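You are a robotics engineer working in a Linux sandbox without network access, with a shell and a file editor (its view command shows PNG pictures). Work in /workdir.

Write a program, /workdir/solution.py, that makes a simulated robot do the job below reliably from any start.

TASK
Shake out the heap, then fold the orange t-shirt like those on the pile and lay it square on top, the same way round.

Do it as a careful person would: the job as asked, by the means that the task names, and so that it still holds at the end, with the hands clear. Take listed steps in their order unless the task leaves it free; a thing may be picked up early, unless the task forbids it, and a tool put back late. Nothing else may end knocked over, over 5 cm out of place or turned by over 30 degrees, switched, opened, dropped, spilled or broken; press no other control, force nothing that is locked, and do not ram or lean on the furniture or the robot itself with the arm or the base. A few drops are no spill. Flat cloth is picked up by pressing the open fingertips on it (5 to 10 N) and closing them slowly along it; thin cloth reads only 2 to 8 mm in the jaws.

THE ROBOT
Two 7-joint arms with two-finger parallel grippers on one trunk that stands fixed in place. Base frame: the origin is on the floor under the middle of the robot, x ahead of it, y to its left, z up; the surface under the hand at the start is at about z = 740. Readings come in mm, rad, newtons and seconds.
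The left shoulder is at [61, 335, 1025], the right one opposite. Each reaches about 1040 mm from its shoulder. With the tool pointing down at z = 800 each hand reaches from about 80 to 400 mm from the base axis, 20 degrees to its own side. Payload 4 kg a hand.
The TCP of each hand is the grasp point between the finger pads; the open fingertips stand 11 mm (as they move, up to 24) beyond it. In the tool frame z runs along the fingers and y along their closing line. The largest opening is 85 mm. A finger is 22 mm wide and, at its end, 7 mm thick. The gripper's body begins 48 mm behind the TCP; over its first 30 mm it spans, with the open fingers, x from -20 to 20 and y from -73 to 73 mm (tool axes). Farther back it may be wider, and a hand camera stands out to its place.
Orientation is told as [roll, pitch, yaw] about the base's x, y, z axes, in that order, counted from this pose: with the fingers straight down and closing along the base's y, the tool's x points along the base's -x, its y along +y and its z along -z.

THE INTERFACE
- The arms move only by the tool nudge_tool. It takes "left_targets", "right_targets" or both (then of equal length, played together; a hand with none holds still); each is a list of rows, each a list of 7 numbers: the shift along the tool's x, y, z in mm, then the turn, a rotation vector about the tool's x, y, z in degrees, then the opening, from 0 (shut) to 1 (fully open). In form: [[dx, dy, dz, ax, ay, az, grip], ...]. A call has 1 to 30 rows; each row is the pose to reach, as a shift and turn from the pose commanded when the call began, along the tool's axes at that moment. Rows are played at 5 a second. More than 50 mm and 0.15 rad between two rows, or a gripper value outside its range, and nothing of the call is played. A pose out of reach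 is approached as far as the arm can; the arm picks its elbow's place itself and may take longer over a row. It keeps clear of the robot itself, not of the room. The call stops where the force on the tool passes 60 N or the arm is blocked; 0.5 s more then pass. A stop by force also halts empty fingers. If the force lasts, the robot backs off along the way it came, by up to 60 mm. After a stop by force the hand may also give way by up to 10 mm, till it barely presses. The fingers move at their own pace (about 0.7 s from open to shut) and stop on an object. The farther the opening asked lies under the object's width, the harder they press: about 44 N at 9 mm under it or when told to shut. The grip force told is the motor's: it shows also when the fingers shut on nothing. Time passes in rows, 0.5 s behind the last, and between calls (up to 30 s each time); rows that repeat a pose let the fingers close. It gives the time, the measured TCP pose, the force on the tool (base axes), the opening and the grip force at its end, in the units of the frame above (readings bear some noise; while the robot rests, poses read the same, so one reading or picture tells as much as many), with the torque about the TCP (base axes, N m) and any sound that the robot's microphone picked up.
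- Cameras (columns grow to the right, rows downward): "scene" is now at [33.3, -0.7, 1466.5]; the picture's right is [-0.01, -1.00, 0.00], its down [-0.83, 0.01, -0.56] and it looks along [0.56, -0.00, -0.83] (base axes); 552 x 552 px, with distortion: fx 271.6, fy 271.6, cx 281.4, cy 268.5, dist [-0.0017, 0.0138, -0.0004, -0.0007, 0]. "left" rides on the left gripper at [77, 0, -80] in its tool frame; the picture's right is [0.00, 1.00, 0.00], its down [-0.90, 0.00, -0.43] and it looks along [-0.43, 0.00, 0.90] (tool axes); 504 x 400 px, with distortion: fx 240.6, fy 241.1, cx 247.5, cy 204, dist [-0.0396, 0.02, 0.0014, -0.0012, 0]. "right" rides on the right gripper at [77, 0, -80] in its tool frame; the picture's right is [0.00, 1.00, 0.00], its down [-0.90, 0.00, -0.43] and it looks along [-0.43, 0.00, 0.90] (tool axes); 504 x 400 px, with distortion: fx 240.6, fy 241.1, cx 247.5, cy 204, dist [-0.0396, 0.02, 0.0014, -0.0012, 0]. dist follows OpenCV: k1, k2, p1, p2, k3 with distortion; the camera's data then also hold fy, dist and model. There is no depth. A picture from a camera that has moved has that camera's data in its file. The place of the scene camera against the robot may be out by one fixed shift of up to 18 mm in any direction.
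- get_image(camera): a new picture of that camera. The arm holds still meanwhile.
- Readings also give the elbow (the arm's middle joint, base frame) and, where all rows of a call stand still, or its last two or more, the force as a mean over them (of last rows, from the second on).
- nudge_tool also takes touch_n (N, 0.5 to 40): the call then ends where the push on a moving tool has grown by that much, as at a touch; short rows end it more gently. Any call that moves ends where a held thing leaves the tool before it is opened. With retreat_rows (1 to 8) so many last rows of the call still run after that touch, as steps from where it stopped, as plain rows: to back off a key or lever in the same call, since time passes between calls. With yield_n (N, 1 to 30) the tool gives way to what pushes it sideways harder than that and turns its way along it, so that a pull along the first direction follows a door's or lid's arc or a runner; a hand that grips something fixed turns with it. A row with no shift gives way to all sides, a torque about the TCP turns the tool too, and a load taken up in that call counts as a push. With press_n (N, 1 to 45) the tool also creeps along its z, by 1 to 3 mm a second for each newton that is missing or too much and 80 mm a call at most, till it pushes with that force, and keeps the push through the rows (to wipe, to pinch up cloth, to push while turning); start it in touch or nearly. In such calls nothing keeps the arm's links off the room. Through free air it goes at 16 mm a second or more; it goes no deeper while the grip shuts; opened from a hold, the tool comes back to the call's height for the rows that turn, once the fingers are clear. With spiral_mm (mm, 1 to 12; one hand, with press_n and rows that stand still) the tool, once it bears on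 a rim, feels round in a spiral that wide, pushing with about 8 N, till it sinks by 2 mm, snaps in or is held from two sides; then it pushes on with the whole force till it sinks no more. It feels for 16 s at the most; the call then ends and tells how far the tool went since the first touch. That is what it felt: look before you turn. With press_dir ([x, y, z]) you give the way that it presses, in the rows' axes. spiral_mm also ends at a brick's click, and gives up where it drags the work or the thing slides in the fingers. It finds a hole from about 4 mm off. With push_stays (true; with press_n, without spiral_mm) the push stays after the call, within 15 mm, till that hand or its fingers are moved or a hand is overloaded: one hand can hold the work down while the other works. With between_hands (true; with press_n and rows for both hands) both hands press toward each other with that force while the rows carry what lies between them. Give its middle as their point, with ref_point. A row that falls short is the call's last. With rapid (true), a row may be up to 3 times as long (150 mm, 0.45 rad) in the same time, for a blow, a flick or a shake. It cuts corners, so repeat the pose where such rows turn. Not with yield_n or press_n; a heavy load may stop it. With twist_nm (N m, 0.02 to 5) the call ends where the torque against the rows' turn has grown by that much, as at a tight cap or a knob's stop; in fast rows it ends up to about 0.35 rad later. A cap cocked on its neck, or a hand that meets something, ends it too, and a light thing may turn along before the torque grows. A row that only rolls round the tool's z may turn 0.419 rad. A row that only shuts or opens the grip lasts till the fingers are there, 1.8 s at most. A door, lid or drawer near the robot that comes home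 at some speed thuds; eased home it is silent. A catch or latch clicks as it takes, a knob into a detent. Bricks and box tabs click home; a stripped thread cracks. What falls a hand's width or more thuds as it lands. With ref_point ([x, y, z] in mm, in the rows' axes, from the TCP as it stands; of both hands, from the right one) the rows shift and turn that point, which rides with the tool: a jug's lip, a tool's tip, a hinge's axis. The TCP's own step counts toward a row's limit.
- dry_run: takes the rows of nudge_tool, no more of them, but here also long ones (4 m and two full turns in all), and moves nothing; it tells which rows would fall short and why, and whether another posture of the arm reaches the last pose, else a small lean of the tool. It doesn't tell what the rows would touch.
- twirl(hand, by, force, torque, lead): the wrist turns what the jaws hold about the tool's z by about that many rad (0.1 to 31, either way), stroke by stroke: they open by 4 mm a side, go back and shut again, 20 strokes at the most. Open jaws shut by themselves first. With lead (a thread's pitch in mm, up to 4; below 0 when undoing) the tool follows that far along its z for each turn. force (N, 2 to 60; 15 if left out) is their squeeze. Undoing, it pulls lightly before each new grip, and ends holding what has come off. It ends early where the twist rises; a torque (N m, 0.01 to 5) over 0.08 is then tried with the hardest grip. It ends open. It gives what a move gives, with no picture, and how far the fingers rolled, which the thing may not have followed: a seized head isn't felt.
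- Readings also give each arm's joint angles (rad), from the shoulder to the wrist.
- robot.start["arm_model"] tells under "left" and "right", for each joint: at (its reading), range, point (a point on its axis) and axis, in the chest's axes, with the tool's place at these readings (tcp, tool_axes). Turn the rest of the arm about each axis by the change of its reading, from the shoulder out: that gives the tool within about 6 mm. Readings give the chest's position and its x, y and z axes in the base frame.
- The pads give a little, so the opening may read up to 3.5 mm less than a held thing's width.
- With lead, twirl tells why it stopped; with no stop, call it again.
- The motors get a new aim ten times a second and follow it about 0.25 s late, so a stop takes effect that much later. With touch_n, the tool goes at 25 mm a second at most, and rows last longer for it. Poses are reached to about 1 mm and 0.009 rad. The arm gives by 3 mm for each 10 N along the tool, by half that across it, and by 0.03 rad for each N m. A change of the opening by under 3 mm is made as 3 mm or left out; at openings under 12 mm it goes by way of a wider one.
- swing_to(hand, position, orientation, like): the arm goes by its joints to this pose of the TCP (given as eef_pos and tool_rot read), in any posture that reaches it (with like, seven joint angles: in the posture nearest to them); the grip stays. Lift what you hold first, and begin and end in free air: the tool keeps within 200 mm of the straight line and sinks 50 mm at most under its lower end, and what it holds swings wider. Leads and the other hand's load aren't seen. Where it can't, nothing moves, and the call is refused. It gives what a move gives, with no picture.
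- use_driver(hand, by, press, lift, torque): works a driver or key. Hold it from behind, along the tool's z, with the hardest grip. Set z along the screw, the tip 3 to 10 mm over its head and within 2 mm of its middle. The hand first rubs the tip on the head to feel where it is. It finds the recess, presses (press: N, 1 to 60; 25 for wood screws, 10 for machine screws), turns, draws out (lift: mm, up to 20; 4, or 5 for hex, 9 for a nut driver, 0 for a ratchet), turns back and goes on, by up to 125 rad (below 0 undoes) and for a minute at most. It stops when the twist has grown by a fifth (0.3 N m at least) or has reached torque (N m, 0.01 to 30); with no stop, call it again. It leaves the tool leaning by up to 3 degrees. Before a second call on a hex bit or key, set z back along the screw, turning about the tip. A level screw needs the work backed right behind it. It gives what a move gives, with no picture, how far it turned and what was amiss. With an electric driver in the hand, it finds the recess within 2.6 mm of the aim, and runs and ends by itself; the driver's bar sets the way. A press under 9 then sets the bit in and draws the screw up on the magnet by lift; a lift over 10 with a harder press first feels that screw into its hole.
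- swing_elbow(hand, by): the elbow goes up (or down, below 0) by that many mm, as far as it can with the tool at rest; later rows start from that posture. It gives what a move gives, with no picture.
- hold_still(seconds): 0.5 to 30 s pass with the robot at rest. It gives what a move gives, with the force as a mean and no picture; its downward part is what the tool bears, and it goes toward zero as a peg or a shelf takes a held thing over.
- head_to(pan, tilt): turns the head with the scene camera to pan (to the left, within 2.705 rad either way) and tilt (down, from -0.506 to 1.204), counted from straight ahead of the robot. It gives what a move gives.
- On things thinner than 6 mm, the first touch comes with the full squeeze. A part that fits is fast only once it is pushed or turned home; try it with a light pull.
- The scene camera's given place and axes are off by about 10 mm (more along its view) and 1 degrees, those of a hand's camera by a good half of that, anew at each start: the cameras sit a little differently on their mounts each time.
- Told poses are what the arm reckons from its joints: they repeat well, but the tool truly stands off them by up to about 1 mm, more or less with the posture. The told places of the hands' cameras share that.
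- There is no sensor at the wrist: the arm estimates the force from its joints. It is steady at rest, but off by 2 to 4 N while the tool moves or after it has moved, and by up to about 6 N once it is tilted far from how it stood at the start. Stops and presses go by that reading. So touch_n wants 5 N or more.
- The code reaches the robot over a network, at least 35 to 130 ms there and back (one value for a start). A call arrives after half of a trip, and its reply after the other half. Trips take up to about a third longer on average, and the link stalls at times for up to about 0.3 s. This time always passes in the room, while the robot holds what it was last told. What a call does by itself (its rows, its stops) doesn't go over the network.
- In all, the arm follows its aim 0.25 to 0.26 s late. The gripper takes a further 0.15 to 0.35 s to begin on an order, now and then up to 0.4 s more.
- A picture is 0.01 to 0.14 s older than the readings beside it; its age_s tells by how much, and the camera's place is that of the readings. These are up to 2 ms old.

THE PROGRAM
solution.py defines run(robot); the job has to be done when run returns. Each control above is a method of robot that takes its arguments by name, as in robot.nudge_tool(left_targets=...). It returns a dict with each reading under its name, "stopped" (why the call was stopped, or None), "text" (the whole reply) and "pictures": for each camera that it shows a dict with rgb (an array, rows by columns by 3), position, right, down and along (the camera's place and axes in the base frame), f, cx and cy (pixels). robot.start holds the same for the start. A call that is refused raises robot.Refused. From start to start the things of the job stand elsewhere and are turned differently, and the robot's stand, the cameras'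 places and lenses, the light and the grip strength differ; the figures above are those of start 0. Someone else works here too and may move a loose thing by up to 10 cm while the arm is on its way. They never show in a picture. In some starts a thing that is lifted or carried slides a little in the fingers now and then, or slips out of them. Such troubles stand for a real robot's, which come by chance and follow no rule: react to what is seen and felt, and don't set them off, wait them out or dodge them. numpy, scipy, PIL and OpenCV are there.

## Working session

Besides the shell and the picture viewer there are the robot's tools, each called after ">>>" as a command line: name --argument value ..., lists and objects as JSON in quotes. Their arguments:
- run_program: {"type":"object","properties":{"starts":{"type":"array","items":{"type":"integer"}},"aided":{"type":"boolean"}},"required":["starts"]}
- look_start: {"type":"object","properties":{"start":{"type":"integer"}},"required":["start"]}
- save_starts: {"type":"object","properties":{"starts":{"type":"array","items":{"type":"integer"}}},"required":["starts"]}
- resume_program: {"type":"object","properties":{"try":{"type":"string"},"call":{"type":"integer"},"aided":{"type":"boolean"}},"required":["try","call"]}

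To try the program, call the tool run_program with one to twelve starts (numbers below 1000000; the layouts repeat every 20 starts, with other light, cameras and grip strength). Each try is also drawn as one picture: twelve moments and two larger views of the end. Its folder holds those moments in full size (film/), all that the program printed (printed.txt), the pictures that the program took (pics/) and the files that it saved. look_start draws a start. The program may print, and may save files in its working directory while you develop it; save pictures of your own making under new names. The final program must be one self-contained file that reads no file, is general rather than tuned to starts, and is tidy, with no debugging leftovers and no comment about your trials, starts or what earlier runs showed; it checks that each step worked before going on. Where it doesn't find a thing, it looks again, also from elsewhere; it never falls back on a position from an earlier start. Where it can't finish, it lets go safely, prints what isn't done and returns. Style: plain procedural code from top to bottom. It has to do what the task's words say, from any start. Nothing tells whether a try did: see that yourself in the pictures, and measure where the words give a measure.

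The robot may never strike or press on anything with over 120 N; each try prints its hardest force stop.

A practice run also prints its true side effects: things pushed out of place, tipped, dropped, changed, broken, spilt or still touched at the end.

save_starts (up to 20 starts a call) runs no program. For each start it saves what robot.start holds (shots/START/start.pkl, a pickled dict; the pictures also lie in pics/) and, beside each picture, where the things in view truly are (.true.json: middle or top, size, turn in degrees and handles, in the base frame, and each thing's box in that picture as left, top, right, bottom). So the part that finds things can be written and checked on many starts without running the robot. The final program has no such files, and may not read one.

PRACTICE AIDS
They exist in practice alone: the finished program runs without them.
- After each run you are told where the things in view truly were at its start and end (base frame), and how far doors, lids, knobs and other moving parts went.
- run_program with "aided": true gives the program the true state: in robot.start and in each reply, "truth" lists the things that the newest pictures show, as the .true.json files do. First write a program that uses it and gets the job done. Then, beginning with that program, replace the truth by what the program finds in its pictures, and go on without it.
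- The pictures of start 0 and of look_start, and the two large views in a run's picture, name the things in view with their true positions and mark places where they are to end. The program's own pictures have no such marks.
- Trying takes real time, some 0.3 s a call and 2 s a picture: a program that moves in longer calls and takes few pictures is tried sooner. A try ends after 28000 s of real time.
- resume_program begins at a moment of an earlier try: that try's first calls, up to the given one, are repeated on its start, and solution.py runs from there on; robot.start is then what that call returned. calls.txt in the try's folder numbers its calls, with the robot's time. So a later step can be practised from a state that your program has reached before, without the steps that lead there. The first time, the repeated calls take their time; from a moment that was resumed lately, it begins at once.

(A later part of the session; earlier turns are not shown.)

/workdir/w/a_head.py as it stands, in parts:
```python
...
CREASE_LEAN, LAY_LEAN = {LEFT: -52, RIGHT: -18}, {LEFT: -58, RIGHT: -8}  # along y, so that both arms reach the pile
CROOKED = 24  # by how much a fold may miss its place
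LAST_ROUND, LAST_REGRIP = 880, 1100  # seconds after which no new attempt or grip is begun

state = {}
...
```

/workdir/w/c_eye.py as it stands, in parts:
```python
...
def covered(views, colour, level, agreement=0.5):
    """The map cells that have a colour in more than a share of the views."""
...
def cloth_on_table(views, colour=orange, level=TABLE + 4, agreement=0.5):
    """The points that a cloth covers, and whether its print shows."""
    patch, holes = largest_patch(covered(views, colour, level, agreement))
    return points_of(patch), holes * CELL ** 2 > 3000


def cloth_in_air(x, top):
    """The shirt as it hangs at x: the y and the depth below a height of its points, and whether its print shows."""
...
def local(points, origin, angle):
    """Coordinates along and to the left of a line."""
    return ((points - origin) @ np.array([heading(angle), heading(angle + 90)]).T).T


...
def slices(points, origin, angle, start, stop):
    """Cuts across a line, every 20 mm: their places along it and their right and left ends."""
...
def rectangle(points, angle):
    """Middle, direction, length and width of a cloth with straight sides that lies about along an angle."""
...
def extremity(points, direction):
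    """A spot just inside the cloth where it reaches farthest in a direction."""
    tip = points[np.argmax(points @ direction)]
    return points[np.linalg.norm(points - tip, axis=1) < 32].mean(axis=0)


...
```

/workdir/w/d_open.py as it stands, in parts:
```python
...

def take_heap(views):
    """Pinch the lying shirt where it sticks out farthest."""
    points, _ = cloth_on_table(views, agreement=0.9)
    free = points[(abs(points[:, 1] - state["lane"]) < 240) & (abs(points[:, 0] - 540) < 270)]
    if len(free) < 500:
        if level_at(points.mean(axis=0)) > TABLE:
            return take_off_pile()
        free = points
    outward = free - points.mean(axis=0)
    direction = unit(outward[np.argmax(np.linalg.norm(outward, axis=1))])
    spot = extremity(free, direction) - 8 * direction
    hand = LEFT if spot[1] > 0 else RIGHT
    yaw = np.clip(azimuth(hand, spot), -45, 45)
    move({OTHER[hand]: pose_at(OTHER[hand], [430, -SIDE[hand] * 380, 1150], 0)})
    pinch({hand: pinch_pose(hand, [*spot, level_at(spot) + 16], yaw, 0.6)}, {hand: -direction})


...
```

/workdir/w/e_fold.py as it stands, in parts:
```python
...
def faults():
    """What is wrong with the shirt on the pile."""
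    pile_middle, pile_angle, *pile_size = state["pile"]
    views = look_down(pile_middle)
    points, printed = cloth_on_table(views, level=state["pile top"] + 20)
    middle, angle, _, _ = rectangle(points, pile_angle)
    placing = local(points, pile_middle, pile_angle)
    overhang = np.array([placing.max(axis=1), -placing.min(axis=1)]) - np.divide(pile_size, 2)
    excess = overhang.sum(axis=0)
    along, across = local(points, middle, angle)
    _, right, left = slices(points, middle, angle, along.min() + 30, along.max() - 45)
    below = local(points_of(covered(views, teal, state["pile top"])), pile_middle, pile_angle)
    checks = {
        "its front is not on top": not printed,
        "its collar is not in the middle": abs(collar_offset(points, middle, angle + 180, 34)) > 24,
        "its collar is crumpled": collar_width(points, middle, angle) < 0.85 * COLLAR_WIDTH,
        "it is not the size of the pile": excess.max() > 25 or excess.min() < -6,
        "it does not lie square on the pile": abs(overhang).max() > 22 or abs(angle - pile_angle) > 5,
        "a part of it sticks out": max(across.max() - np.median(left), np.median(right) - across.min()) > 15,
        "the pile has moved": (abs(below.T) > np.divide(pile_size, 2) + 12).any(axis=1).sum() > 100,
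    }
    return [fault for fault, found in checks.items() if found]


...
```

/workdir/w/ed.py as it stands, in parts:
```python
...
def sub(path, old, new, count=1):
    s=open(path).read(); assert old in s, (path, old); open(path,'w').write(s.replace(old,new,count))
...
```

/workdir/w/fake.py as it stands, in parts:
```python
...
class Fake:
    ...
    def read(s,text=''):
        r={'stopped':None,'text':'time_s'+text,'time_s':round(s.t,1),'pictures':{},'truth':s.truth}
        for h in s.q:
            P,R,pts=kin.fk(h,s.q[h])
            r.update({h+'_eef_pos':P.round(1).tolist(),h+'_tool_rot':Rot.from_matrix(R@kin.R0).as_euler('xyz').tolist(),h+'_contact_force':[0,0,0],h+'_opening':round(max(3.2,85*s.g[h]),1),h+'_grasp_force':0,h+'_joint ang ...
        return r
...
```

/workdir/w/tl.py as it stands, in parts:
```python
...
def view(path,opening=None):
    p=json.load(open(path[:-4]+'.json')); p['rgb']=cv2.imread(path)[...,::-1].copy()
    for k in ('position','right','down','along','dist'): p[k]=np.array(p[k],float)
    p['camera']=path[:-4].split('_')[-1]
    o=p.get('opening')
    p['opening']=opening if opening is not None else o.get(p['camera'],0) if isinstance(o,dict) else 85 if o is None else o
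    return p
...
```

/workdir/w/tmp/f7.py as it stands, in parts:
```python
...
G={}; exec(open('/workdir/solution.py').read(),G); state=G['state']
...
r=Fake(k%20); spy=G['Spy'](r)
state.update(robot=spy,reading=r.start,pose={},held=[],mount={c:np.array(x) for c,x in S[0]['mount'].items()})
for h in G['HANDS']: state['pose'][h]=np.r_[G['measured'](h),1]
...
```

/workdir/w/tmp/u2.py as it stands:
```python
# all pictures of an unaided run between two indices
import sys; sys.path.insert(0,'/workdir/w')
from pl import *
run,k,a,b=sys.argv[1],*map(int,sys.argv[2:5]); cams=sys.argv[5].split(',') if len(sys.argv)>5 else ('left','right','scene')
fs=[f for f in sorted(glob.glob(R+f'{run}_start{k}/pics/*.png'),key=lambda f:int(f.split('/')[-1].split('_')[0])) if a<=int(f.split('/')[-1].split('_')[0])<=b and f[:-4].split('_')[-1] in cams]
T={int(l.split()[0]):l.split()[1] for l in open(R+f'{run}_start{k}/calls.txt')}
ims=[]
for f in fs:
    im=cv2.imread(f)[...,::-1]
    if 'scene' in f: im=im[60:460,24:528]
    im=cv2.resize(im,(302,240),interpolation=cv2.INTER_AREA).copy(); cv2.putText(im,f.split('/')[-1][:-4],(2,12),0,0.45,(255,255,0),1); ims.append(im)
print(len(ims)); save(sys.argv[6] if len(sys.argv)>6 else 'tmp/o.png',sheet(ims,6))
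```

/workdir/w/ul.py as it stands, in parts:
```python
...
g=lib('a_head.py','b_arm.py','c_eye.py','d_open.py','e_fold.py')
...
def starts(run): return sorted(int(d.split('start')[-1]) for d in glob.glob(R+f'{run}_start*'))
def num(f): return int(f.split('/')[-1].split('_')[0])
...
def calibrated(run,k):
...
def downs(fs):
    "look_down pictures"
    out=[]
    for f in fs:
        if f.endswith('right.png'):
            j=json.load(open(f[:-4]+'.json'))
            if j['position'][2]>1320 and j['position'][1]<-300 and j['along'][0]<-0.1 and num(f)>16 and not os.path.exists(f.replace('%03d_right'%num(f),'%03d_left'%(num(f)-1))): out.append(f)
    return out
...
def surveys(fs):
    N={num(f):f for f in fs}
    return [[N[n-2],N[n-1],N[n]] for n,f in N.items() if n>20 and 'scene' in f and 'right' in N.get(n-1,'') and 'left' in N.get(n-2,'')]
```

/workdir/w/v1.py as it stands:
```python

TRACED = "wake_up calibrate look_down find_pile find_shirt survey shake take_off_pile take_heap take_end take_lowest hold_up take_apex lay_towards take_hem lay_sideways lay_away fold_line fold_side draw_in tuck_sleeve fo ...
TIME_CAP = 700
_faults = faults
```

```bash
cd /workdir/w; cat > tmp/u9.py <<'E'
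import sys; sys.path.insert(0,'/workdir/w')
from ul import *
from scipy.stats import siegelslopes
O={}; exec(''.join(open('/workdir/w/old/015/'+f).read() for f in 'a_head.py b_arm.py c_eye.py d_open.py e_fold.py'.split()),O)
bad=n=0
for run in ('013','014','015'):
  for k in starts(run):
    fs=calibrated(run,k); D=downs(fs); state['pile top']=779; lastteal=None; O['state']['mount']=state['mount']
    if run=='015' and k!=86:
        SS={f for s in surveys(fs) for f in s}
        for f in fs:
            if 'scene' in f and f not in SS and num(f)>20:
                v=view(f,0); g['picture']=O['picture']=lambda c:v
                try: a,b=O['cloth_in_air'](660,1410),cloth_in_air(660,1410)
                except Exception: continue
                n+=1
                if a[1]!=b[1] or abs(len(a[0])/len(b[0])-1)>0.03 or abs(a[0].max(0)-b[0].max(0)).max()>8: print('diff',f[14:],a[1],b[1],len(a[0]),len(b[0]),a[0].max(0),b[0].max(0))
    for f in D:
        v=view(f,0)
        if covered([v],teal,779).sum()*4>60000:
            state['pile']=rectangle(cloth_on_table([v],teal,779)[0],0); lastteal=f; continue
        if not lastteal: continue
        lastteal=None
        m,a,l,w=state['pile']
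        pts,_=cloth_on_table([v],level=799); m2,a2,l2,w2=rectangle(pts,a)
        if l2<300: continue
        al,ac=local(pts,m2,a2); pl,r,lf=slices(pts,m2,a2,al.min()+30,al.max()-45)
        out=[]
        for sd,e in ((1,lf),(-1,r)):
            s,o=siegelslopes(e,pl); out.append((sd*(ac-s*al-o)).max())
        g['look_down']=lambda s:[v]
        print(run,k,num(f),'median %.0f %.0f'%(ac.max()-np.median(lf),np.median(r)-ac.min()),'line %.0f %.0f'%tuple(out),faults())
print(n)
E
python3 tmp/u9.py
```

```text
013 40 174 median 9 9 line 3 5 ['it is not the size of the pile']
013 41 167 median 11 10 line 6 5 ['it is not the size of the pile']
013 42 171 median 10 5 line 7 3 []
013 45 173 median 11 10 line 3 5 ['it is not the size of the pile', 'it does not lie square on the pile']
013 49 173 median 3 8 line 2 9 []
013 51 174 median 5 3 line 4 2 []
013 55 173 median 3 7 line 5 3 []
013 57 176 median 5 2 line 3 2 []
013 59 172 median 8 7 line 7 6 []
014 63 180 median 3 3 line 3 3 ['it is not the size of the pile']
014 64 171 median 3 4 line 3 3 ['it is not the size of the pile']
014 65 171 median 9 4 line 5 3 []
014 66 169 median 5 11 line 2 4 ['its collar is crumpled']
014 67 161 median 4 4 line 2 2 ['its collar is crumpled', 'it is not the size of the pile']
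014 68 168 median 3 10 line 2 4 ['its collar is crumpled']
014 70 171 median 5 8 line 5 5 []
014 72 176 median 3 5 line 3 2 []
014 73 169 median 8 5 line 3 5 []
014 74 165 median 6 3 line 4 3 []
014 76 169 median 3 10 line 3 5 []
diff 015_start80/pics/103_scene.png True True 65682 63750 [336. 548.] [336. 548.]
015 80 206 median 10 7 line 5 2 []
015 81 173 median 3 9 line 4 5 []
015 82 174 median 9 8 line 5 4 ['it is not the size of the pile']
diff 015_start83/pics/034_scene.png True True 25288 22961 [ 54. 728.] [ 54. 728.]
diff 015_start83/pics/217_scene.png True True 65964 63237 [378. 512.] [378. 512.]
015 83 169 median 8 5 line 5 3 ['its collar is not in the middle', 'it is not the size of the pile']
015 83 306 median 8 3 line 4 3 []
015 84 302 median 4 5 line 4 2 []
diff 015_start85/pics/205_scene.png True False 46718 46260 [316. 410.] [318. 408.]
diff 015_start85/pics/414_scene.png True False 46342 46211 [246. 568.] [246. 564.]
015 85 165 median 30 16 line 20 11 ['it is not the size of the pile', 'it does not lie square on the pile', 'a part of it sticks out']
015 85 569 median 7 5 line 3 3 []
015 87 160 median 3 6 line 2 3 []
015 88 169 median 1 2 line 2 1 []
015 89 174 median 6 12 line 5 7 []
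diff 015_start90/pics/034_scene.png True True 29115 26834 [ 68. 728.] [ 68. 728.]
015 90 172 median 7 14 line 4 7 ['its collar is crumpled', 'it is not the size of the pile', 'it does not lie square on the pile']
015 90 331 median 4 5 line 2 2 []
015 91 173 median 2 6 line 3 6 []
187
```

```bash
cd /workdir/w; python3 - <<'E'
from ed import *
sub('e_fold.py','np.median(right) - across.min()) > 15,','np.median(right) - across.min()) > STICKING_OUT,')
sub('a_head.py','CROOKED = 24  # by how much a fold may miss its place\n','CROOKED = 24  # by how much a fold may miss its place\nSTICKING_OUT = 11  # the 15 mm that are allowed, less what a drooping tip hides from the camera\n')
sub('tmp/f7.py',"pose={},held=[],","pose={},held=[],gain={c:np.ones(3) for c in G['CAMERAS']},")
E
cat >> tmp/f7.py <<'E'
# the release over the middle, from a wide hold
G['move'](G['abreast']([[660,0,1410]],780)); state['held']=[]
G['move'](G['abreast']([[660,0,1410]],260))
E
./mk a_head.py b_arm.py c_eye.py d_open.py e_fold.py keys.py v1.py dev.py; python3 tmp/f7.py 013 40 2>&1 | tail -20; grep -n -E "fold_side|!!|TROUBLE" tmp/log.txt | cut -c1-200 | head -30; tail -2 tmp/log.txt | cut -c1-200
./mk a_head.py b_arm.py c_eye.py d_open.py e_fold.py; awk 'length>126' ../solution.py; sed -n '/^def attempt/,/^def carry_over/p;/^def fold_side/,/^def tuck_sleeve/p;/^def fold_up/,/^# ---/p;/^def do_job/,$p' ../solution.py
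```

```text
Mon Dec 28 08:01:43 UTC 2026
['it is not the size of the pile']
IndexError('list index out of range')
9:  > fold_side(<77585 pts [ 228. -222.]..[910. 350.]>, 0, left, ([223.6 196.1], -0.3))
10:#4 [17.0|0] fold_side |l [430, 480, 1200, 0, 0, 0] F[0, 0, 0] o3.2 g0 rows 3 J[-0.3,0.2,0.1] [0.5,0.2,-0.3]
11:#5 [18.9|0] fold_side |r [397, 342, 950, 18, 3, 10] F[0, 0, 0] o42.5 g0 rows 6 J[-0.3,0.2,0.1] [1.2,1.2,-0.3]
13:#6 [20.6|0] pinch<fold_side |r [397, 342, 780, 18, 3, 10] F[0, 0, 0] o42.5 g0 rows 5 J[-0.3,0.2,0.1] [1.1,1.3,-0.3]
14:#7 [23.3|0] pinch<fold_side |r [401, 321, 780, 18, 3, 10] F[0, 0, 0] o3.2 g0 rows 10 J[-0.3,0.2,0.1] [1.1,1.2,-0.3]
15:#8 [24.6|1] fold_side |r [401, 303, 799, 0, 28, 10] F[0, 0, 0] o3.2 g0 rows 3 J[-0.3,0.2,0.1] [0.7,1.1,-0.6]
16:#9 [26.5|1] fold_side |l [854, 295, 944, 28, 0, 0] F[0, 0, 0] o42.5 g0 rows 6 J[0.1,0.9,0.0] [0.7,1.1,-0.6]
18:#10 [28.0|1] pinch<fold_side |l [854, 295, 774, 28, 0, 0] F[0, 0, 0] o42.5 g0 rows 4 J[0.1,1.1,0.0] [0.7,1.1,-0.6]
19:#11 [30.7|1] pinch<fold_side |l [854, 274, 774, 28, 0, 0] F[0, 0, 0] o3.2 g0 rows 10 J[0.1,1.1,0.1] [0.7,1.1,-0.6]
20:#12 [33.4|1] fold_side |l [857, 129, 785, 28, 0, 0] F[0, 0, 0] o3.2 g0 |r [394, 105, 796, 0, 28, 0] F[0, 0, 0] o3.2 g0 rows 10 J[0.4,1.2,0.2] [0.3,0.8,-0.6]
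22:#13 [34.3|1] let_go<fold_side |l [857, 129, 785, 28, 0, 0] F[0, 0, 0] o25.5 g0 |r [394, 105, 796, 0, 28, 0] F[0, 0, 0] o25.5 g0 rows 1 J[0.4,1.2,0.2] [0.3,0.8,-0.6]
23:#14 [35.6|1] fold_side |l [857, 94, 875, 28, 0, 0] F[0, 0, 0] o25.5 g0 |r [393, 70, 886, 0, 28, 0] F[0, 0, 0] o25.5 g0 rows 3 J[0.4,1.1,0.2] [0.1,0.7,-0.8]
32:  > fold_side(<59427 pts [ 228. -224.]..[908. 198.]>, 0, right, ([228.9 -92.7], 4.2))
33:#17 [46.6|1] fold_side |r [430, -480, 1200, 0, 0, 0] F[0, 0, 0] o3.2 g0 rows 5 J[0.5,0.0,0.2] [-0.1,0.2,0.4]
34:#18 [48.5|1] fold_side |l [406, -176, 948, 0, 0, -6] F[0, 0, 0] o42.5 g0 rows 6 J[0.9,0.8,-0.1] [-0.1,0.2,0.4]
36:#19 [50.0|1] pinch<fold_side |l [406, -176, 778, 0, 0, -6] F[0, 0, 0] o42.5 g0 rows 4 J[0.9,1.0,-0.1] [-0.1,0.2,0.4]
37:#20 [52.7|1] pinch<fold_side |l [408, -155, 778, 0, 0, -6] F[0, 0, 0] o3.2 g0 rows 10 J[0.9,1.0,-0.1] [-0.1,0.2,0.4]
38:#21 [54.0|1] fold_side |l [409, -138, 799, 2, -28, -6] F[0, 0, 0] o3.2 g0 rows 3 J[0.5,0.8,-0.4] [-0.1,0.2,0.4]
39:#22 [56.1|1] fold_side |r [872, -121, 944, 28, 2, 4] F[0, 0, 0] o42.5 g0 rows 7 J[0.5,0.8,-0.4] [0.3,1.1,0.3]
41:#23 [57.8|1] pinch<fold_side |r [872, -121, 774, 28, 2, 4] F[0, 0, 0] o42.5 g0 rows 5 J[0.5,0.8,-0.4] [0.4,1.3,0.3]
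42:#24 [60.5|1] pinch<fold_side |r [871, -100, 774, 28, 2, 4] F[0, 0, 0] o3.2 g0 rows 10 J[0.5,0.8,-0.4] [0.4,1.3,0.3]
43:#25 [62.2|1] fold_side |l [395, -40, 796, 2, -28, 4] F[0, 0, 0] o3.2 g0 |r [866, -11, 785, 34, 4, 4] F[0, 0, 0] o3.2 g0 rows 5 J[0.2,0.8,-0.5] [0.5,1.3,0.4]
45:#26 [63.3|1] draw_in<fold_side |l [395, -40, 796, 2, -28, 4] F[0, 0, 0] o3.2 g0 |r [865, -4, 785, 34, 4, 4] F[0, 0, 0] o3.2 g0 rows 2 J[0.2,0.8,-0.5] [0.5,1.3,0.4]
47:#27 [64.4|1] draw_in<fold_side |l [395, -40, 796, 2, -28, 4] F[0, 0, 0] o3.2 g0 |r [864, 4, 785, 34, 4, 4] F[0, 0, 0] o3.2 g0 rows 2 J[0.2,0.8,-0.5] [0.6,1.3,0.4]
49:#28 [65.5|1] draw_in<fold_side |l [395, -40, 796, 2, -28, 4] F[0, 0, 0] o3.2 g0 |r [864, 11, 785, 35, 5, 4] F[0, 0, 0] o3.2 g0 rows 2 J[0.2,0.8,-0.5] [0.6,1.3,0.4]
50:#29 [66.4|2] let_go<fold_side |l [395, -40, 796, 2, -28, 4] F[0, 0, 0] o25.5 g0 |r [864, 11, 785, 35, 5, 4] F[0, 0, 0] o25.5 g0 rows 1 J[0.2,0.8,-0.5] [0.6,1.3,0.4]
51:#30 [67.7|2] fold_side |l [393, -5, 886, 2, -28, 4] F[0, 0, 0] o25.5 g0 |r [861, 46, 875, 39, 7, 4] F[0, 0, 0] o25.5 g0 rows 3 J[0.1,0.5,-0.6] [0.6,1.2,0.4]
#66 [167.3|4]  |l [652, 388, 1434, 47, 4, 0] F[0, 0, 0] o42.5 g0 |r [652, -388, 1434, 47, -4, 0] F[0, 0, 0] o42.5 g0 rows 6 J[-0.2,0.4,-0.2] [0.1,0.4,0.6]
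#67 [168.6|4]  |l [652, 137, 1438, 48, -17, 0] F[0, 0, 0] o42.5 g0 |r [652, -137, 1438, 48, 17, 0] F[0, 0, 0] o42.5 g0 rows 3 J[0.2,0.4,-0.2] [0.5,0.4,0.5]
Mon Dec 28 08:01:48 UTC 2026
def attempt(step, points, *details):
    """Do a step that begins with a pinch, again and deeper after a miss. A slip that changed the shape ends it."""
    for deeper in (0, 7, 14):
        try:
            return step(points, deeper, *details)
        except Missed as miss:
            print("While folding:", miss)
            let_go(HANDS)
            area, points = len(points), lying()
            if abs(len(points) / area - 1) > 0.06:
                return None
    raise Trouble("the cloth could not be pinched")


def carry_over(hand, end, height, yaw, lean):
def fold_side(points, deeper, far, line):
    """Turn one side of the shirt over a line. The far hand takes the hem, the other the sleeve."""
    near, side = OTHER[far], SIDE[far]
    origin, angle = line
    outward = side * heading(angle + 90)
    along, across = local(points, origin, angle) * [[1], [side]]
    hip = edge_at(along, across, 50, 15) - 38
    top, middle = (edge_at(across, along, place, 8) for place in (SLEEVE_TOP, SLEEVE))
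    root = min(middle, top + 7)  # what sticks out farther than the sleeve's top is its loose end
    sleeve = placed_on(origin, angle, SLEEVE, side * (root - 3 - deeper))
    hem = placed_on(origin, angle, hip, side * (edge_at(across, along, hip, 8) - 15 - deeper))

    def turning(hand, pull, allowance, height, yaw, lean):
        place, reach = local(tips(hand)[:2], origin, angle) * [1, side]
        end = np.r_[placed_on(origin, angle, place + pull, side * (allowance - reach)), TABLE + height]
        return carry_over(hand, end, 0.75 * reach, yaw, lean)

    def spare(seen):
        trend = np.polyfit(STATIONS, beyond(seen, *line, side), 1)
        return {near: np.polyval(trend, SLEEVE), far: np.polyval(trend, hip)}

    move({far: pose_at(far, [430, side * 480, 1200], 0)})
    take_edge({near: pinch_pose(near, [*sleeve, TABLE + 16], angle + side * 10, 0.5)}, {near: -outward}, {})
    move({near: tips_at(near, tips(near) + [*(-6 * outward), 22], lean=28 * outward)})
    take_edge({far: pinch_pose(far, [*hem, TABLE + 10], angle, 0.5, 28)}, {far: -outward}, {})
    move({far: turning(far, 4, 18, 18, state["pose"][far][5], state["pose"][far][3:5]),
          near: turning(near, -4, 40, 32, angle, 28 * outward)}, 210)
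    draw_in(np.r_[-outward, 0], ["scene"], spare)
    drop_flap(HANDS, -35 * outward)


def tuck_sleeve(points, deeper, hand, line):
def fold_up(points):
    """Fold the flat shirt into a packet of the pile's size, checking each fold; returns its points."""
    for hand in HANDS:
        line = fold_line(points, hand)
        attempt(fold_side, points, hand, line)
        points = lying()
        if attempt(tuck_sleeve, points, hand, line):
            points = lying()
        if abs(beyond(points, *line, SIDE[hand])).max() > CROOKED:
            raise Trouble("a side fold is crooked")
    attempt(fold_across, points)
    points = lying()
    if abs(np.subtract(rectangle(points, 0)[2:], state["pile"][2:])).max() > CROOKED:
        raise Trouble("the packet is not the size of the pile")
    return points


# ---------------------------------------------------------------- stacking
def do_job():
    """Fold and stack the shirt, starting over while the result is amiss and there is time."""
    wake_up()
    while True:
        flat = open_out()
        try:
            stack(fold_up(flat))
            amiss = "; ".join(faults())
        except Trouble as trouble:
            amiss = str(trouble)
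        if not amiss:
            return
        if state["reading"]["time_s"] > LAST_ROUND:
            raise Trouble(amiss)
        print("Starting over:", amiss)


def run(robot):
    state.update(robot=robot, reading=robot.start, pose={}, held=[], gain={},
                 mount={camera: np.zeros(6) for camera in CAMERAS})
    for hand in HANDS:
        state["pose"][hand] = np.r_[measured(hand), 1]
    try:
        do_job()
        print("The shirt is folded and lies on the pile.")
    except (Trouble, robot.Refused) as trouble:
        print("Not done:", trouble)
        step_back()
```

```bash
cd /workdir/w; python3 - <<'E'
from ed import *
sub('d_open.py','''def take_heap(views):
    """Pinch the lying shirt where it sticks out farthest."""''','''def take_heap(views, inset):
    """Pinch the lying shirt a little inside the place where it sticks out farthest."""''')
sub('d_open.py','extremity(free, direction) - 8 * direction','extremity(free, direction) - inset * direction')
sub('d_open.py','take_heap(views)\n','take_heap(views, 8 + 6 * setbacks)\n')
E
./mk a_head.py b_arm.py c_eye.py d_open.py e_fold.py
cat > tmp/f10.py <<'E'
# run the final file from the top against recorded pictures of a try, with a fake arm
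import sys,os; sys.path.insert(0,'/workdir/w'); os.chdir('/workdir/w/tmp')
import numpy as np,glob,traceback
from fake import Fake
from tl import view
G={}; exec(open('/workdir/solution.py').read(),G); state=G['state']
run,k=sys.argv[1],int(sys.argv[2])
fs=sorted(glob.glob(f'/workdir/runs/{run}_start{k}/pics/*.png'))
r=Fake(k%20); r.start['pictures']={f[:-4].split('_')[-1]:view(f) for f in fs[:3]}; Q=fs[3:]
def get_image(camera):
    while camera not in Q[0]: print('skip',Q.pop(0)[-14:])
    f=Q.pop(0); return {'pictures':{camera:view(f)}}
r.get_image=get_image
for n in 'take_heap take_lowest take_apex lay_sideways lay_towards take_hem lay_away fold_side fold_across take_crease faults'.split():
    def w(f,n=n):
        def h(*a):
            x=f(*a); print(' ',n,x if n=='faults' else ''); return x
        return h
    G[n]=w(G[n])
try: G['run'](r)
except Exception: print(traceback.format_exc()[-400:])
print(state['gain'],state['pile'],state['pile top'])
E
python3 tmp/f10.py 015 86 2>&1 | tail -20 | cut -c1-250; grep -n "take_heap" ../solution.py
```

```text
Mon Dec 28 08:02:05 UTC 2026
skip s/043_left.png
skip /044_right.png
While shaking out: the cloth is not in view
skip s/049_left.png
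skip /050_right.png
While shaking out: the cloth is not in view
skip s/056_left.png
skip /057_right.png
While shaking out: the cloth is not in view
skip s/060_left.png
skip /061_right.png
While shaking out: the cloth is not in view
skip s/066_left.png
skip /067_right.png
While shaking out: the cloth is not in view
skip s/071_left.png
skip /072_right.png
While shaking out: the cloth is not in view
Not done: the shirt would not open out
{'left': array([1.08516129, 1.03434766, 0.99485741]), 'right': array([1.00291869, 0.9999298 , 0.99278932]), 'scene': array([1.09471033, 0.79176683, 0.65683594])} (array([ 480.12470251, -488.51651119]), np.float64(12.395191940234124), np.float64(350.4
675:def take_heap(views, inset):
827:                    take_heap(views, 8 + 6 * setbacks)
```

>>> run_program --starts '[86,92,93,94,95,96,97,98,99,103,105,110]' --aided false

```text
start 86: the program ran to its end; ended at 269 s after 144 calls; force stops 0; side effects: none; picture: runs/017_start86/film.png
truly, at the start (base frame, mm): orange t-shirt middle [454.0, -54.0, 784.0], its own corners (two of the hem, then the upper outer ends) [[547.0, -47.0, 743.0], [443.0, -73.0, 742.0], [534.0, 71.0, 752.0], [522.0, -114.0, 741.0]], the middle of its top edge [344.0, -23.0, 744.0], 12% lying open; folded teal t-shirt middle [483.0, -487.0, 769.0], turned -78.0 degrees; folded black t-shirt middle [496.0, -473.0, 749.0], turned -81.0 degrees
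truly, at the end (base frame, mm): orange t-shirt middle [472.0, -487.0, 794.0], its own corners (two of the hem, then the upper outer ends) [[578.0, -408.0, 786.0], [594.0, -520.0, 788.0], [563.0, -544.0, 791.0], [547.0, -395.0, 806.0]], the middle of its top edge [661.0, -456.0, 781.0], 28% lying open; screen spray middle [290.0, 456.0, 795.0], turned -90.0 degrees
The shirt is folded and lies on the pile.

start 92: the program ran to its end; ended at 277 s after 147 calls; force stops 0; side effects: none; picture: runs/017_start92/film.png
truly, at the start (base frame, mm): orange t-shirt middle [454.0, -54.0, 784.0], its own corners (two of the hem, then the upper outer ends) [[547.0, -47.0, 743.0], [443.0, -73.0, 742.0], [534.0, 71.0, 752.0], [522.0, -114.0, 741.0]], the middle of its top edge [344.0, -23.0, 744.0], 12% lying open; folded teal t-shirt middle [394.0, -401.0, 769.0], turned -86.0 degrees; folded black t-shirt middle [409.0, -393.0, 749.0], turned -89.0 degrees
truly, at the end (base frame, mm): orange t-shirt middle [388.0, -400.0, 793.0], its own corners (two of the hem, then the upper outer ends) [[517.0, -297.0, 787.0], [506.0, -441.0, 799.0], [452.0, -451.0, 794.0], [475.0, -345.0, 784.0]], the middle of its top edge [576.0, -395.0, 780.0], 28% lying open; screen spray middle [290.0, 456.0, 795.0], turned -90.0 degrees
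The shirt is folded and lies on the pile.

start 93: the program ran to its end; ended at 261 s after 137 calls; force stops 0; side effects: none; picture: runs/017_start93/film.png
truly, at the start (base frame, mm): orange t-shirt middle [437.0, -9.0, 784.0], its own corners (two of the hem, then the upper outer ends) [[343.0, -17.0, 743.0], [447.0, 9.0, 742.0], [356.0, -135.0, 752.0], [368.0, 50.0, 741.0]], the middle of its top edge [546.0, -41.0, 744.0], 12% lying open; putty pot middle [375.0, 483.0, 769.0], turned -90.0 degrees; green cloth middle [705.0, 453.0, 758.0], its own corners [[766.0, 549.0, 743.0], [683.0, 481.0, 741.0], [622.0, 348.0, 741.0], [777.0, 475.0, 741.0]], 22% lying open; screen spray middle [290.0, 456.0, 795.0], turned -90.0 degrees; folded teal t-shirt middle [447.0, -470.0, 769.0], turned -80.0 degrees
truly, at the end (base frame, mm): orange t-shirt middle [433.0, -472.0, 794.0], its own corners (two of the hem, then the upper outer ends) [[541.0, -391.0, 792.0], [567.0, -507.0, 785.0], [526.0, -533.0, 812.0], [508.0, -381.0, 802.0]], the middle of its top edge [620.0, -456.0, 781.0], 28% lying open; screen spray middle [290.0, 456.0, 795.0], turned -90.0 degrees
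The shirt is folded and lies on the pile.

start 94: the program ran to its end; ended at 262 s after 143 calls; force stops 0; side effects: none; picture: runs/017_start94/film.png
truly, at the start (base frame, mm): orange t-shirt middle [437.0, -9.0, 784.0], its own corners (two of the hem, then the upper outer ends) [[343.0, -17.0, 743.0], [447.0, 9.0, 742.0], [356.0, -135.0, 752.0], [368.0, 50.0, 741.0]], the middle of its top edge [546.0, -41.0, 744.0], 12% lying open; folded teal t-shirt middle [470.0, -463.0, 769.0], turned -102.0 degrees; folded black t-shirt middle [485.0, -460.0, 749.0], turned -105.0 degrees; screen spray middle [290.0, 456.0, 795.0], turned -90.0 degrees
truly, at the end (base frame, mm): orange t-shirt middle [461.0, -460.0, 795.0], its own corners (two of the hem, then the upper outer ends) [[602.0, -431.0, 786.0], [572.0, -575.0, 787.0], [537.0, -526.0, 798.0], [568.0, -411.0, 801.0]], the middle of its top edge [641.0, -496.0, 781.0], 27% lying open; screen spray middle [290.0, 456.0, 795.0], turned -90.0 degrees
The shirt is folded and lies on the pile.

start 95: the program ran to its end; ended at 553 s after 301 calls; force stops 0; side effects: none; picture: runs/017_start95/film.png
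truly, at the start (base frame, mm): orange t-shirt middle [453.0, -55.0, 784.0], its own corners (two of the hem, then the upper outer ends) [[547.0, -47.0, 743.0], [443.0, -73.0, 742.0], [534.0, 71.0, 752.0], [522.0, -114.0, 741.0]], the middle of its top edge [344.0, -23.0, 744.0], 12% lying open; folded teal t-shirt middle [476.0, -522.0, 769.0], turned -92.0 degrees
truly, at the end (base frame, mm): orange t-shirt middle [462.0, -522.0, 795.0], its own corners (two of the hem, then the upper outer ends) [[590.0, -489.0, 798.0], [576.0, -556.0, 786.0], [551.0, -614.0, 802.0], [539.0, -429.0, 794.0]], the middle of its top edge [651.0, -536.0, 781.0], 28% lying open; screen spray middle [290.0, 456.0, 795.0], turned -90.0 degrees
Starting over: its collar is crumpled
The shirt is folded and lies on the pile.

start 96: the program ran to its end; ended at 263 s after 143 calls; force stops 0; side effects: none; picture: runs/017_start96/film.png
truly, at the start (base frame, mm): orange t-shirt middle [437.0, -9.0, 784.0], its own corners (two of the hem, then the upper outer ends) [[343.0, -17.0, 743.0], [447.0, 9.0, 742.0], [356.0, -135.0, 752.0], [368.0, 50.0, 741.0]], the middle of its top edge [546.0, -41.0, 744.0], 12% lying open; folded teal t-shirt middle [504.0, -395.0, 769.0], turned -101.0 degrees; folded black t-shirt middle [519.0, -392.0, 749.0], turned -104.0 degrees; screen spray middle [290.0, 456.0, 795.0], turned -90.0 degrees
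truly, at the end (base frame, mm): orange t-shirt middle [496.0, -395.0, 793.0], its own corners (two of the hem, then the upper outer ends) [[643.0, -361.0, 783.0], [578.0, -521.0, 787.0], [568.0, -478.0, 792.0], [611.0, -354.0, 801.0]], the middle of its top edge [681.0, -439.0, 781.0], 29% lying open; screen spray middle [290.0, 456.0, 795.0], turned -90.0 degrees
The shirt is folded and lies on the pile.

start 97: the program ran to its end; ended at 344 s after 185 calls; force stops 0; side effects: none; picture: runs/017_start97/film.png
truly, at the start (base frame, mm): orange t-shirt middle [454.0, -54.0, 784.0], its own corners (two of the hem, then the upper outer ends) [[547.0, -47.0, 743.0], [443.0, -73.0, 742.0], [534.0, 71.0, 752.0], [522.0, -114.0, 741.0]], the middle of its top edge [344.0, -23.0, 744.0], 12% lying open; folded teal t-shirt middle [415.0, -542.0, 769.0], turned -86.0 degrees; folded black t-shirt middle [430.0, -533.0, 749.0], turned -89.0 degrees
truly, at the end (base frame, mm): orange t-shirt middle [485.0, -59.0, 793.0], its own corners (two of the hem, then the upper outer ends) [[463.0, 19.0, 742.0], [453.0, -171.0, 741.0], [547.0, -70.0, 752.0], [496.0, 23.0, 782.0]], the middle of its top edge [548.0, -39.0, 816.0], 10% lying open; putty pot middle [375.0, 483.0, 769.0], turned -90.0 degrees; screen spray middle [290.0, 456.0, 795.0], turned -90.0 degrees; lens fluid bottle middle [380.0, 553.0, 774.0], turned -90.0 degrees; swab tube middle [370.0, 606.0, 785.0], turned -90.0 degrees; air blower middle [285.0, 523.0, 798.0], turned -90.0 degrees; cleaning caddy middle [383.0, 528.0, 752.0], turned -90.0 degrees; red lens brush middle [280.0, 588.0, 788.0], turned -90.0 degrees
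Starting over: it is not the size of the pile
While shaking out: an arm was stopped: out of reach
While shaking out: an arm was stopped: out of reach
While shaking out: an arm was stopped: out of reach
While shaking out: an arm was stopped: out of reach
While shaking out: an arm was stopped: out of reach
While shaking out: an arm was stopped: out of reach
While shaking out: an arm was stopped: out of reach
While shaking out: an arm was stopped: out of reach
Not done: the shirt would not open out

start 98: the program ran to its end; ended at 252 s after 141 calls; force stops 0; side effects: none; picture: runs/017_start98/film.png
truly, at the start (base frame, mm): orange t-shirt middle [437.0, -9.0, 784.0], its own corners (two of the hem, then the upper outer ends) [[343.0, -17.0, 743.0], [447.0, 9.0, 742.0], [356.0, -135.0, 752.0], [368.0, 50.0, 741.0]], the middle of its top edge [546.0, -41.0, 744.0], 12% lying open; folded teal t-shirt middle [496.0, -471.0, 769.0], turned -106.0 degrees; folded black t-shirt middle [510.0, -464.0, 749.0], turned -108.0 degrees
truly, at the end (base frame, mm): orange t-shirt middle [487.0, -466.0, 795.0], its own corners (two of the hem, then the upper outer ends) [[616.0, -427.0, 800.0], [566.0, -550.0, 788.0], [554.0, -526.0, 801.0], [593.0, -422.0, 803.0]], the middle of its top edge [666.0, -523.0, 781.0], 28% lying open; screen spray middle [290.0, 456.0, 795.0], turned -90.0 degrees
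The shirt is folded and lies on the pile.

start 99: the program ran to its end; ended at 274 s after 144 calls; force stops 0; side effects: none; picture: runs/017_start99/film.png
truly, at the start (base frame, mm): orange t-shirt middle [454.0, -54.0, 784.0], its own corners (two of the hem, then the upper outer ends) [[547.0, -47.0, 743.0], [443.0, -73.0, 742.0], [534.0, 71.0, 752.0], [522.0, -114.0, 741.0]], the middle of its top edge [344.0, -23.0, 744.0], 12% lying open; folded teal t-shirt middle [484.0, -431.0, 769.0], turned -71.0 degrees; folded black t-shirt middle [495.0, -424.0, 749.0], turned -74.0 degrees
truly, at the end (base frame, mm): orange t-shirt middle [467.0, -435.0, 793.0], its own corners (two of the hem, then the upper outer ends) [[554.0, -336.0, 789.0], [600.0, -440.0, 791.0], [560.0, -468.0, 798.0], [544.0, -379.0, 784.0]], the middle of its top edge [644.0, -372.0, 781.0], 29% lying open; screen spray middle [290.0, 456.0, 795.0], turned -90.0 degrees
The shirt is folded and lies on the pile.

start 103: the program ran to its end; ended at 270 s after 141 calls; force stops 0; side effects: none; picture: runs/017_start103/film.png
truly, at the start (base frame, mm): orange t-shirt middle [454.0, -54.0, 784.0], its own corners (two of the hem, then the upper outer ends) [[547.0, -47.0, 743.0], [443.0, -73.0, 742.0], [534.0, 71.0, 752.0], [522.0, -114.0, 741.0]], the middle of its top edge [344.0, -23.0, 744.0], 12% lying open; folded teal t-shirt middle [493.0, -452.0, 769.0], turned -80.0 degrees; folded black t-shirt middle [507.0, -436.0, 749.0], turned -83.0 degrees; screen spray middle [290.0, 456.0, 795.0], turned -90.0 degrees; putty pot middle [375.0, 483.0, 769.0], turned -90.0 degrees
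truly, at the end (base frame, mm): orange t-shirt middle [479.0, -458.0, 793.0], its own corners (two of the hem, then the upper outer ends) [[591.0, -387.0, 783.0], [617.0, -504.0, 784.0], [575.0, -534.0, 798.0], [523.0, -377.0, 801.0]], the middle of its top edge [673.0, -435.0, 781.0], 28% lying open; screen spray middle [290.0, 456.0, 795.0], turned -90.0 degrees
The shirt is folded and lies on the pile.

start 105: the program ran to its end; ended at 543 s after 288 calls; force stops 0; side effects: none; picture: runs/017_start105/film.png
truly, at the start (base frame, mm): orange t-shirt middle [454.0, -54.0, 784.0], its own corners (two of the hem, then the upper outer ends) [[547.0, -47.0, 743.0], [443.0, -73.0, 742.0], [534.0, 71.0, 752.0], [522.0, -114.0, 741.0]], the middle of its top edge [344.0, -23.0, 744.0], 12% lying open; folded teal t-shirt middle [430.0, -512.0, 769.0], turned -89.0 degrees; folded black t-shirt middle [447.0, -507.0, 749.0], turned -92.0 degrees
truly, at the end (base frame, mm): orange t-shirt middle [425.0, -516.0, 795.0], its own corners (two of the hem, then the upper outer ends) [[556.0, -436.0, 787.0], [541.0, -567.0, 792.0], [494.0, -581.0, 803.0], [504.0, -512.0, 791.0]], the middle of its top edge [605.0, -515.0, 781.0], 27% lying open; screen spray middle [290.0, 456.0, 795.0], turned -90.0 degrees
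Starting over: a part of it sticks out
The shirt is folded and lies on the pile.

start 110: the program ran to its end; ended at 268 s after 145 calls; force stops 0; side effects: none; picture: runs/017_start110/film.png
truly, at the start (base frame, mm): orange t-shirt middle [454.0, -54.0, 784.0], its own corners (two of the hem, then the upper outer ends) [[547.0, -47.0, 743.0], [443.0, -73.0, 742.0], [534.0, 71.0, 752.0], [522.0, -114.0, 741.0]], the middle of its top edge [344.0, -23.0, 744.0], 12% lying open; folded teal t-shirt middle [481.0, -508.0, 769.0], turned -89.0 degrees; folded black t-shirt middle [498.0, -503.0, 749.0], turned -91.0 degrees; putty pot middle [375.0, 483.0, 769.0], turned -90.0 degrees; screen spray middle [290.0, 456.0, 795.0], turned -90.0 degrees; green cloth middle [705.0, 453.0, 758.0], its own corners [[765.0, 550.0, 743.0], [683.0, 481.0, 741.0], [622.0, 349.0, 741.0], [777.0, 475.0, 741.0]], 22% lying open
truly, at the end (base frame, mm): orange t-shirt middle [463.0, -510.0, 796.0], its own corners (two of the hem, then the upper outer ends) [[601.0, -459.0, 790.0], [586.0, -575.0, 787.0], [535.0, -599.0, 801.0], [543.0, -432.0, 802.0]], the middle of its top edge [644.0, -520.0, 781.0], 26% lying open; screen spray middle [290.0, 456.0, 795.0], turned -90.0 degrees; putty pot middle [375.0, 483.0, 769.0], turned -90.0 degrees
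The shirt is folded and lies on the pile.
```

```bash
cd /workdir/w; mkdir -p old/017; cp a_head.py b_arm.py c_eye.py d_open.py e_fold.py ../solution.py old/017/; python3 tmp/u3.py 017; python3 tmp/u2.py 017 97 160 260 left,right,scene tmp/o.png; sed -n '140,190p' ../runs/017_start97/calls.txt | tr '\n' ';'
```

```text
86 171 pile 350 270 over [13.  3.  3.  2.] excess [17.  5.] ang -0.7 collar off 6 w 143 poke 6 5 []
92 171 pile 350 270 over [11. -2.  9. -1.] excess [8. 8.] ang 0.1 collar off 6 w 131 poke 8 3 []
93 162 pile 350 269 over [12.  4.  7.  4.] excess [16. 11.] ang 0.7 collar off 16 w 146 poke 7 6 []
94 169 pile 349 268 over [15. -2.  5. -1.] excess [13.  4.] ang 1.4 collar off 0 w 141 poke 6 7 []
95 173 pile 351 270 over [13. -2. -1.  2.] excess [11.  2.] ang -1.5 collar off -2 w 130 poke 4 4 []
95 332 pile 351 271 over [10.  0. -1.  2.] excess [11.  1.] ang -1.1 collar off -2 w 137 poke 2 3 []
96 166 pile 353 270 over [11.  1.  4. 15.] excess [12. 19.] ang -0.2 collar off 2 w 138 poke 5 8 []
97 174 pile 350 271 over [13.  1. 19.  8.] excess [15. 27.] ang 1.3 collar off 18 w 139 poke 9 7 ['it is not the size of the pile']
98 165 pile 353 271 over [11. -1.  1.  2.] excess [11.  3.] ang -0.5 collar off 0 w 135 poke 3 4 []
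99 171 pile 352 272 over [ 8.  8. 15. -2.] excess [16. 13.] ang 2.4 collar off 8 w 136 poke 10 5 []
103 165 pile 352 271 over [11.  9. -4. 10.] excess [20.  5.] ang -1.1 collar off -2 w 134 poke 8 3 []
105 174 pile 347 266 over [10.  1.  4.  8.] excess [11. 12.] ang -0.3 collar off 6 w 140 poke 7 19 ['a part of it sticks out']
105 319 pile 347 266 over [ 9. -5.  5.  5.] excess [ 3. 10.] ang 0.8 collar off 2 w 136 poke 6 5 []
110 169 pile 349 268 over [1. 3. 6. 0.] excess [4. 6.] ang -0.5 collar off 18 w 135 poke 8 4 []
7
140 264.9 s nudge_tool;141 267.9 s nudge_tool;142 272.3 s nudge_tool;143 276.5 s nudge_tool;144 277.7 s nudge_tool;145 280.7 s nudge_tool;146 284.7 s nudge_tool;147 284.8 s get_image;148 288.6 s nudge_tool;149 293.1 s swing_to;150 293.2 s get_image;151 293.4 s get_image;152 293.5 s get_image;153 296.8 s nudge_tool;154 296.9 s get_image;155 299.9 s nudge_tool;156 302.1 s nudge_tool;157 305.9 s nudge_tool;158 308.4 s nudge_tool;159 312.4 s nudge_tool;160 313.6 s nudge_tool;161 314.4 s nudge_tool;162 315.9 s nudge_tool;163 317.0 s nudge_tool;164 317.8 s nudge_tool;165 319.2 s nudge_tool;166 320.1 s nudge_tool;167 320.9 s nudge_tool;168 322.2 s nudge_tool;169 323.2 s nudge_tool;170 324.0 s nudge_tool;171 325.4 s nudge_tool;172 326.3 s nudge_tool;173 327.1 s nudge_tool;174 328.6 s nudge_tool;175 329.4 s nudge_tool;176 330.2 s nudge_tool;177 331.7 s nudge_tool;178 332.6 s nudge_tool;179 333.4 s nudge_tool;180 334.9 s nudge_tool;181 336.2 s nudge_tool;182 337.0 s nudge_tool;183 341.5 s nudge_tool;184 343.0 s nudge_tool;185 344.4 s nudge_tool;
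```

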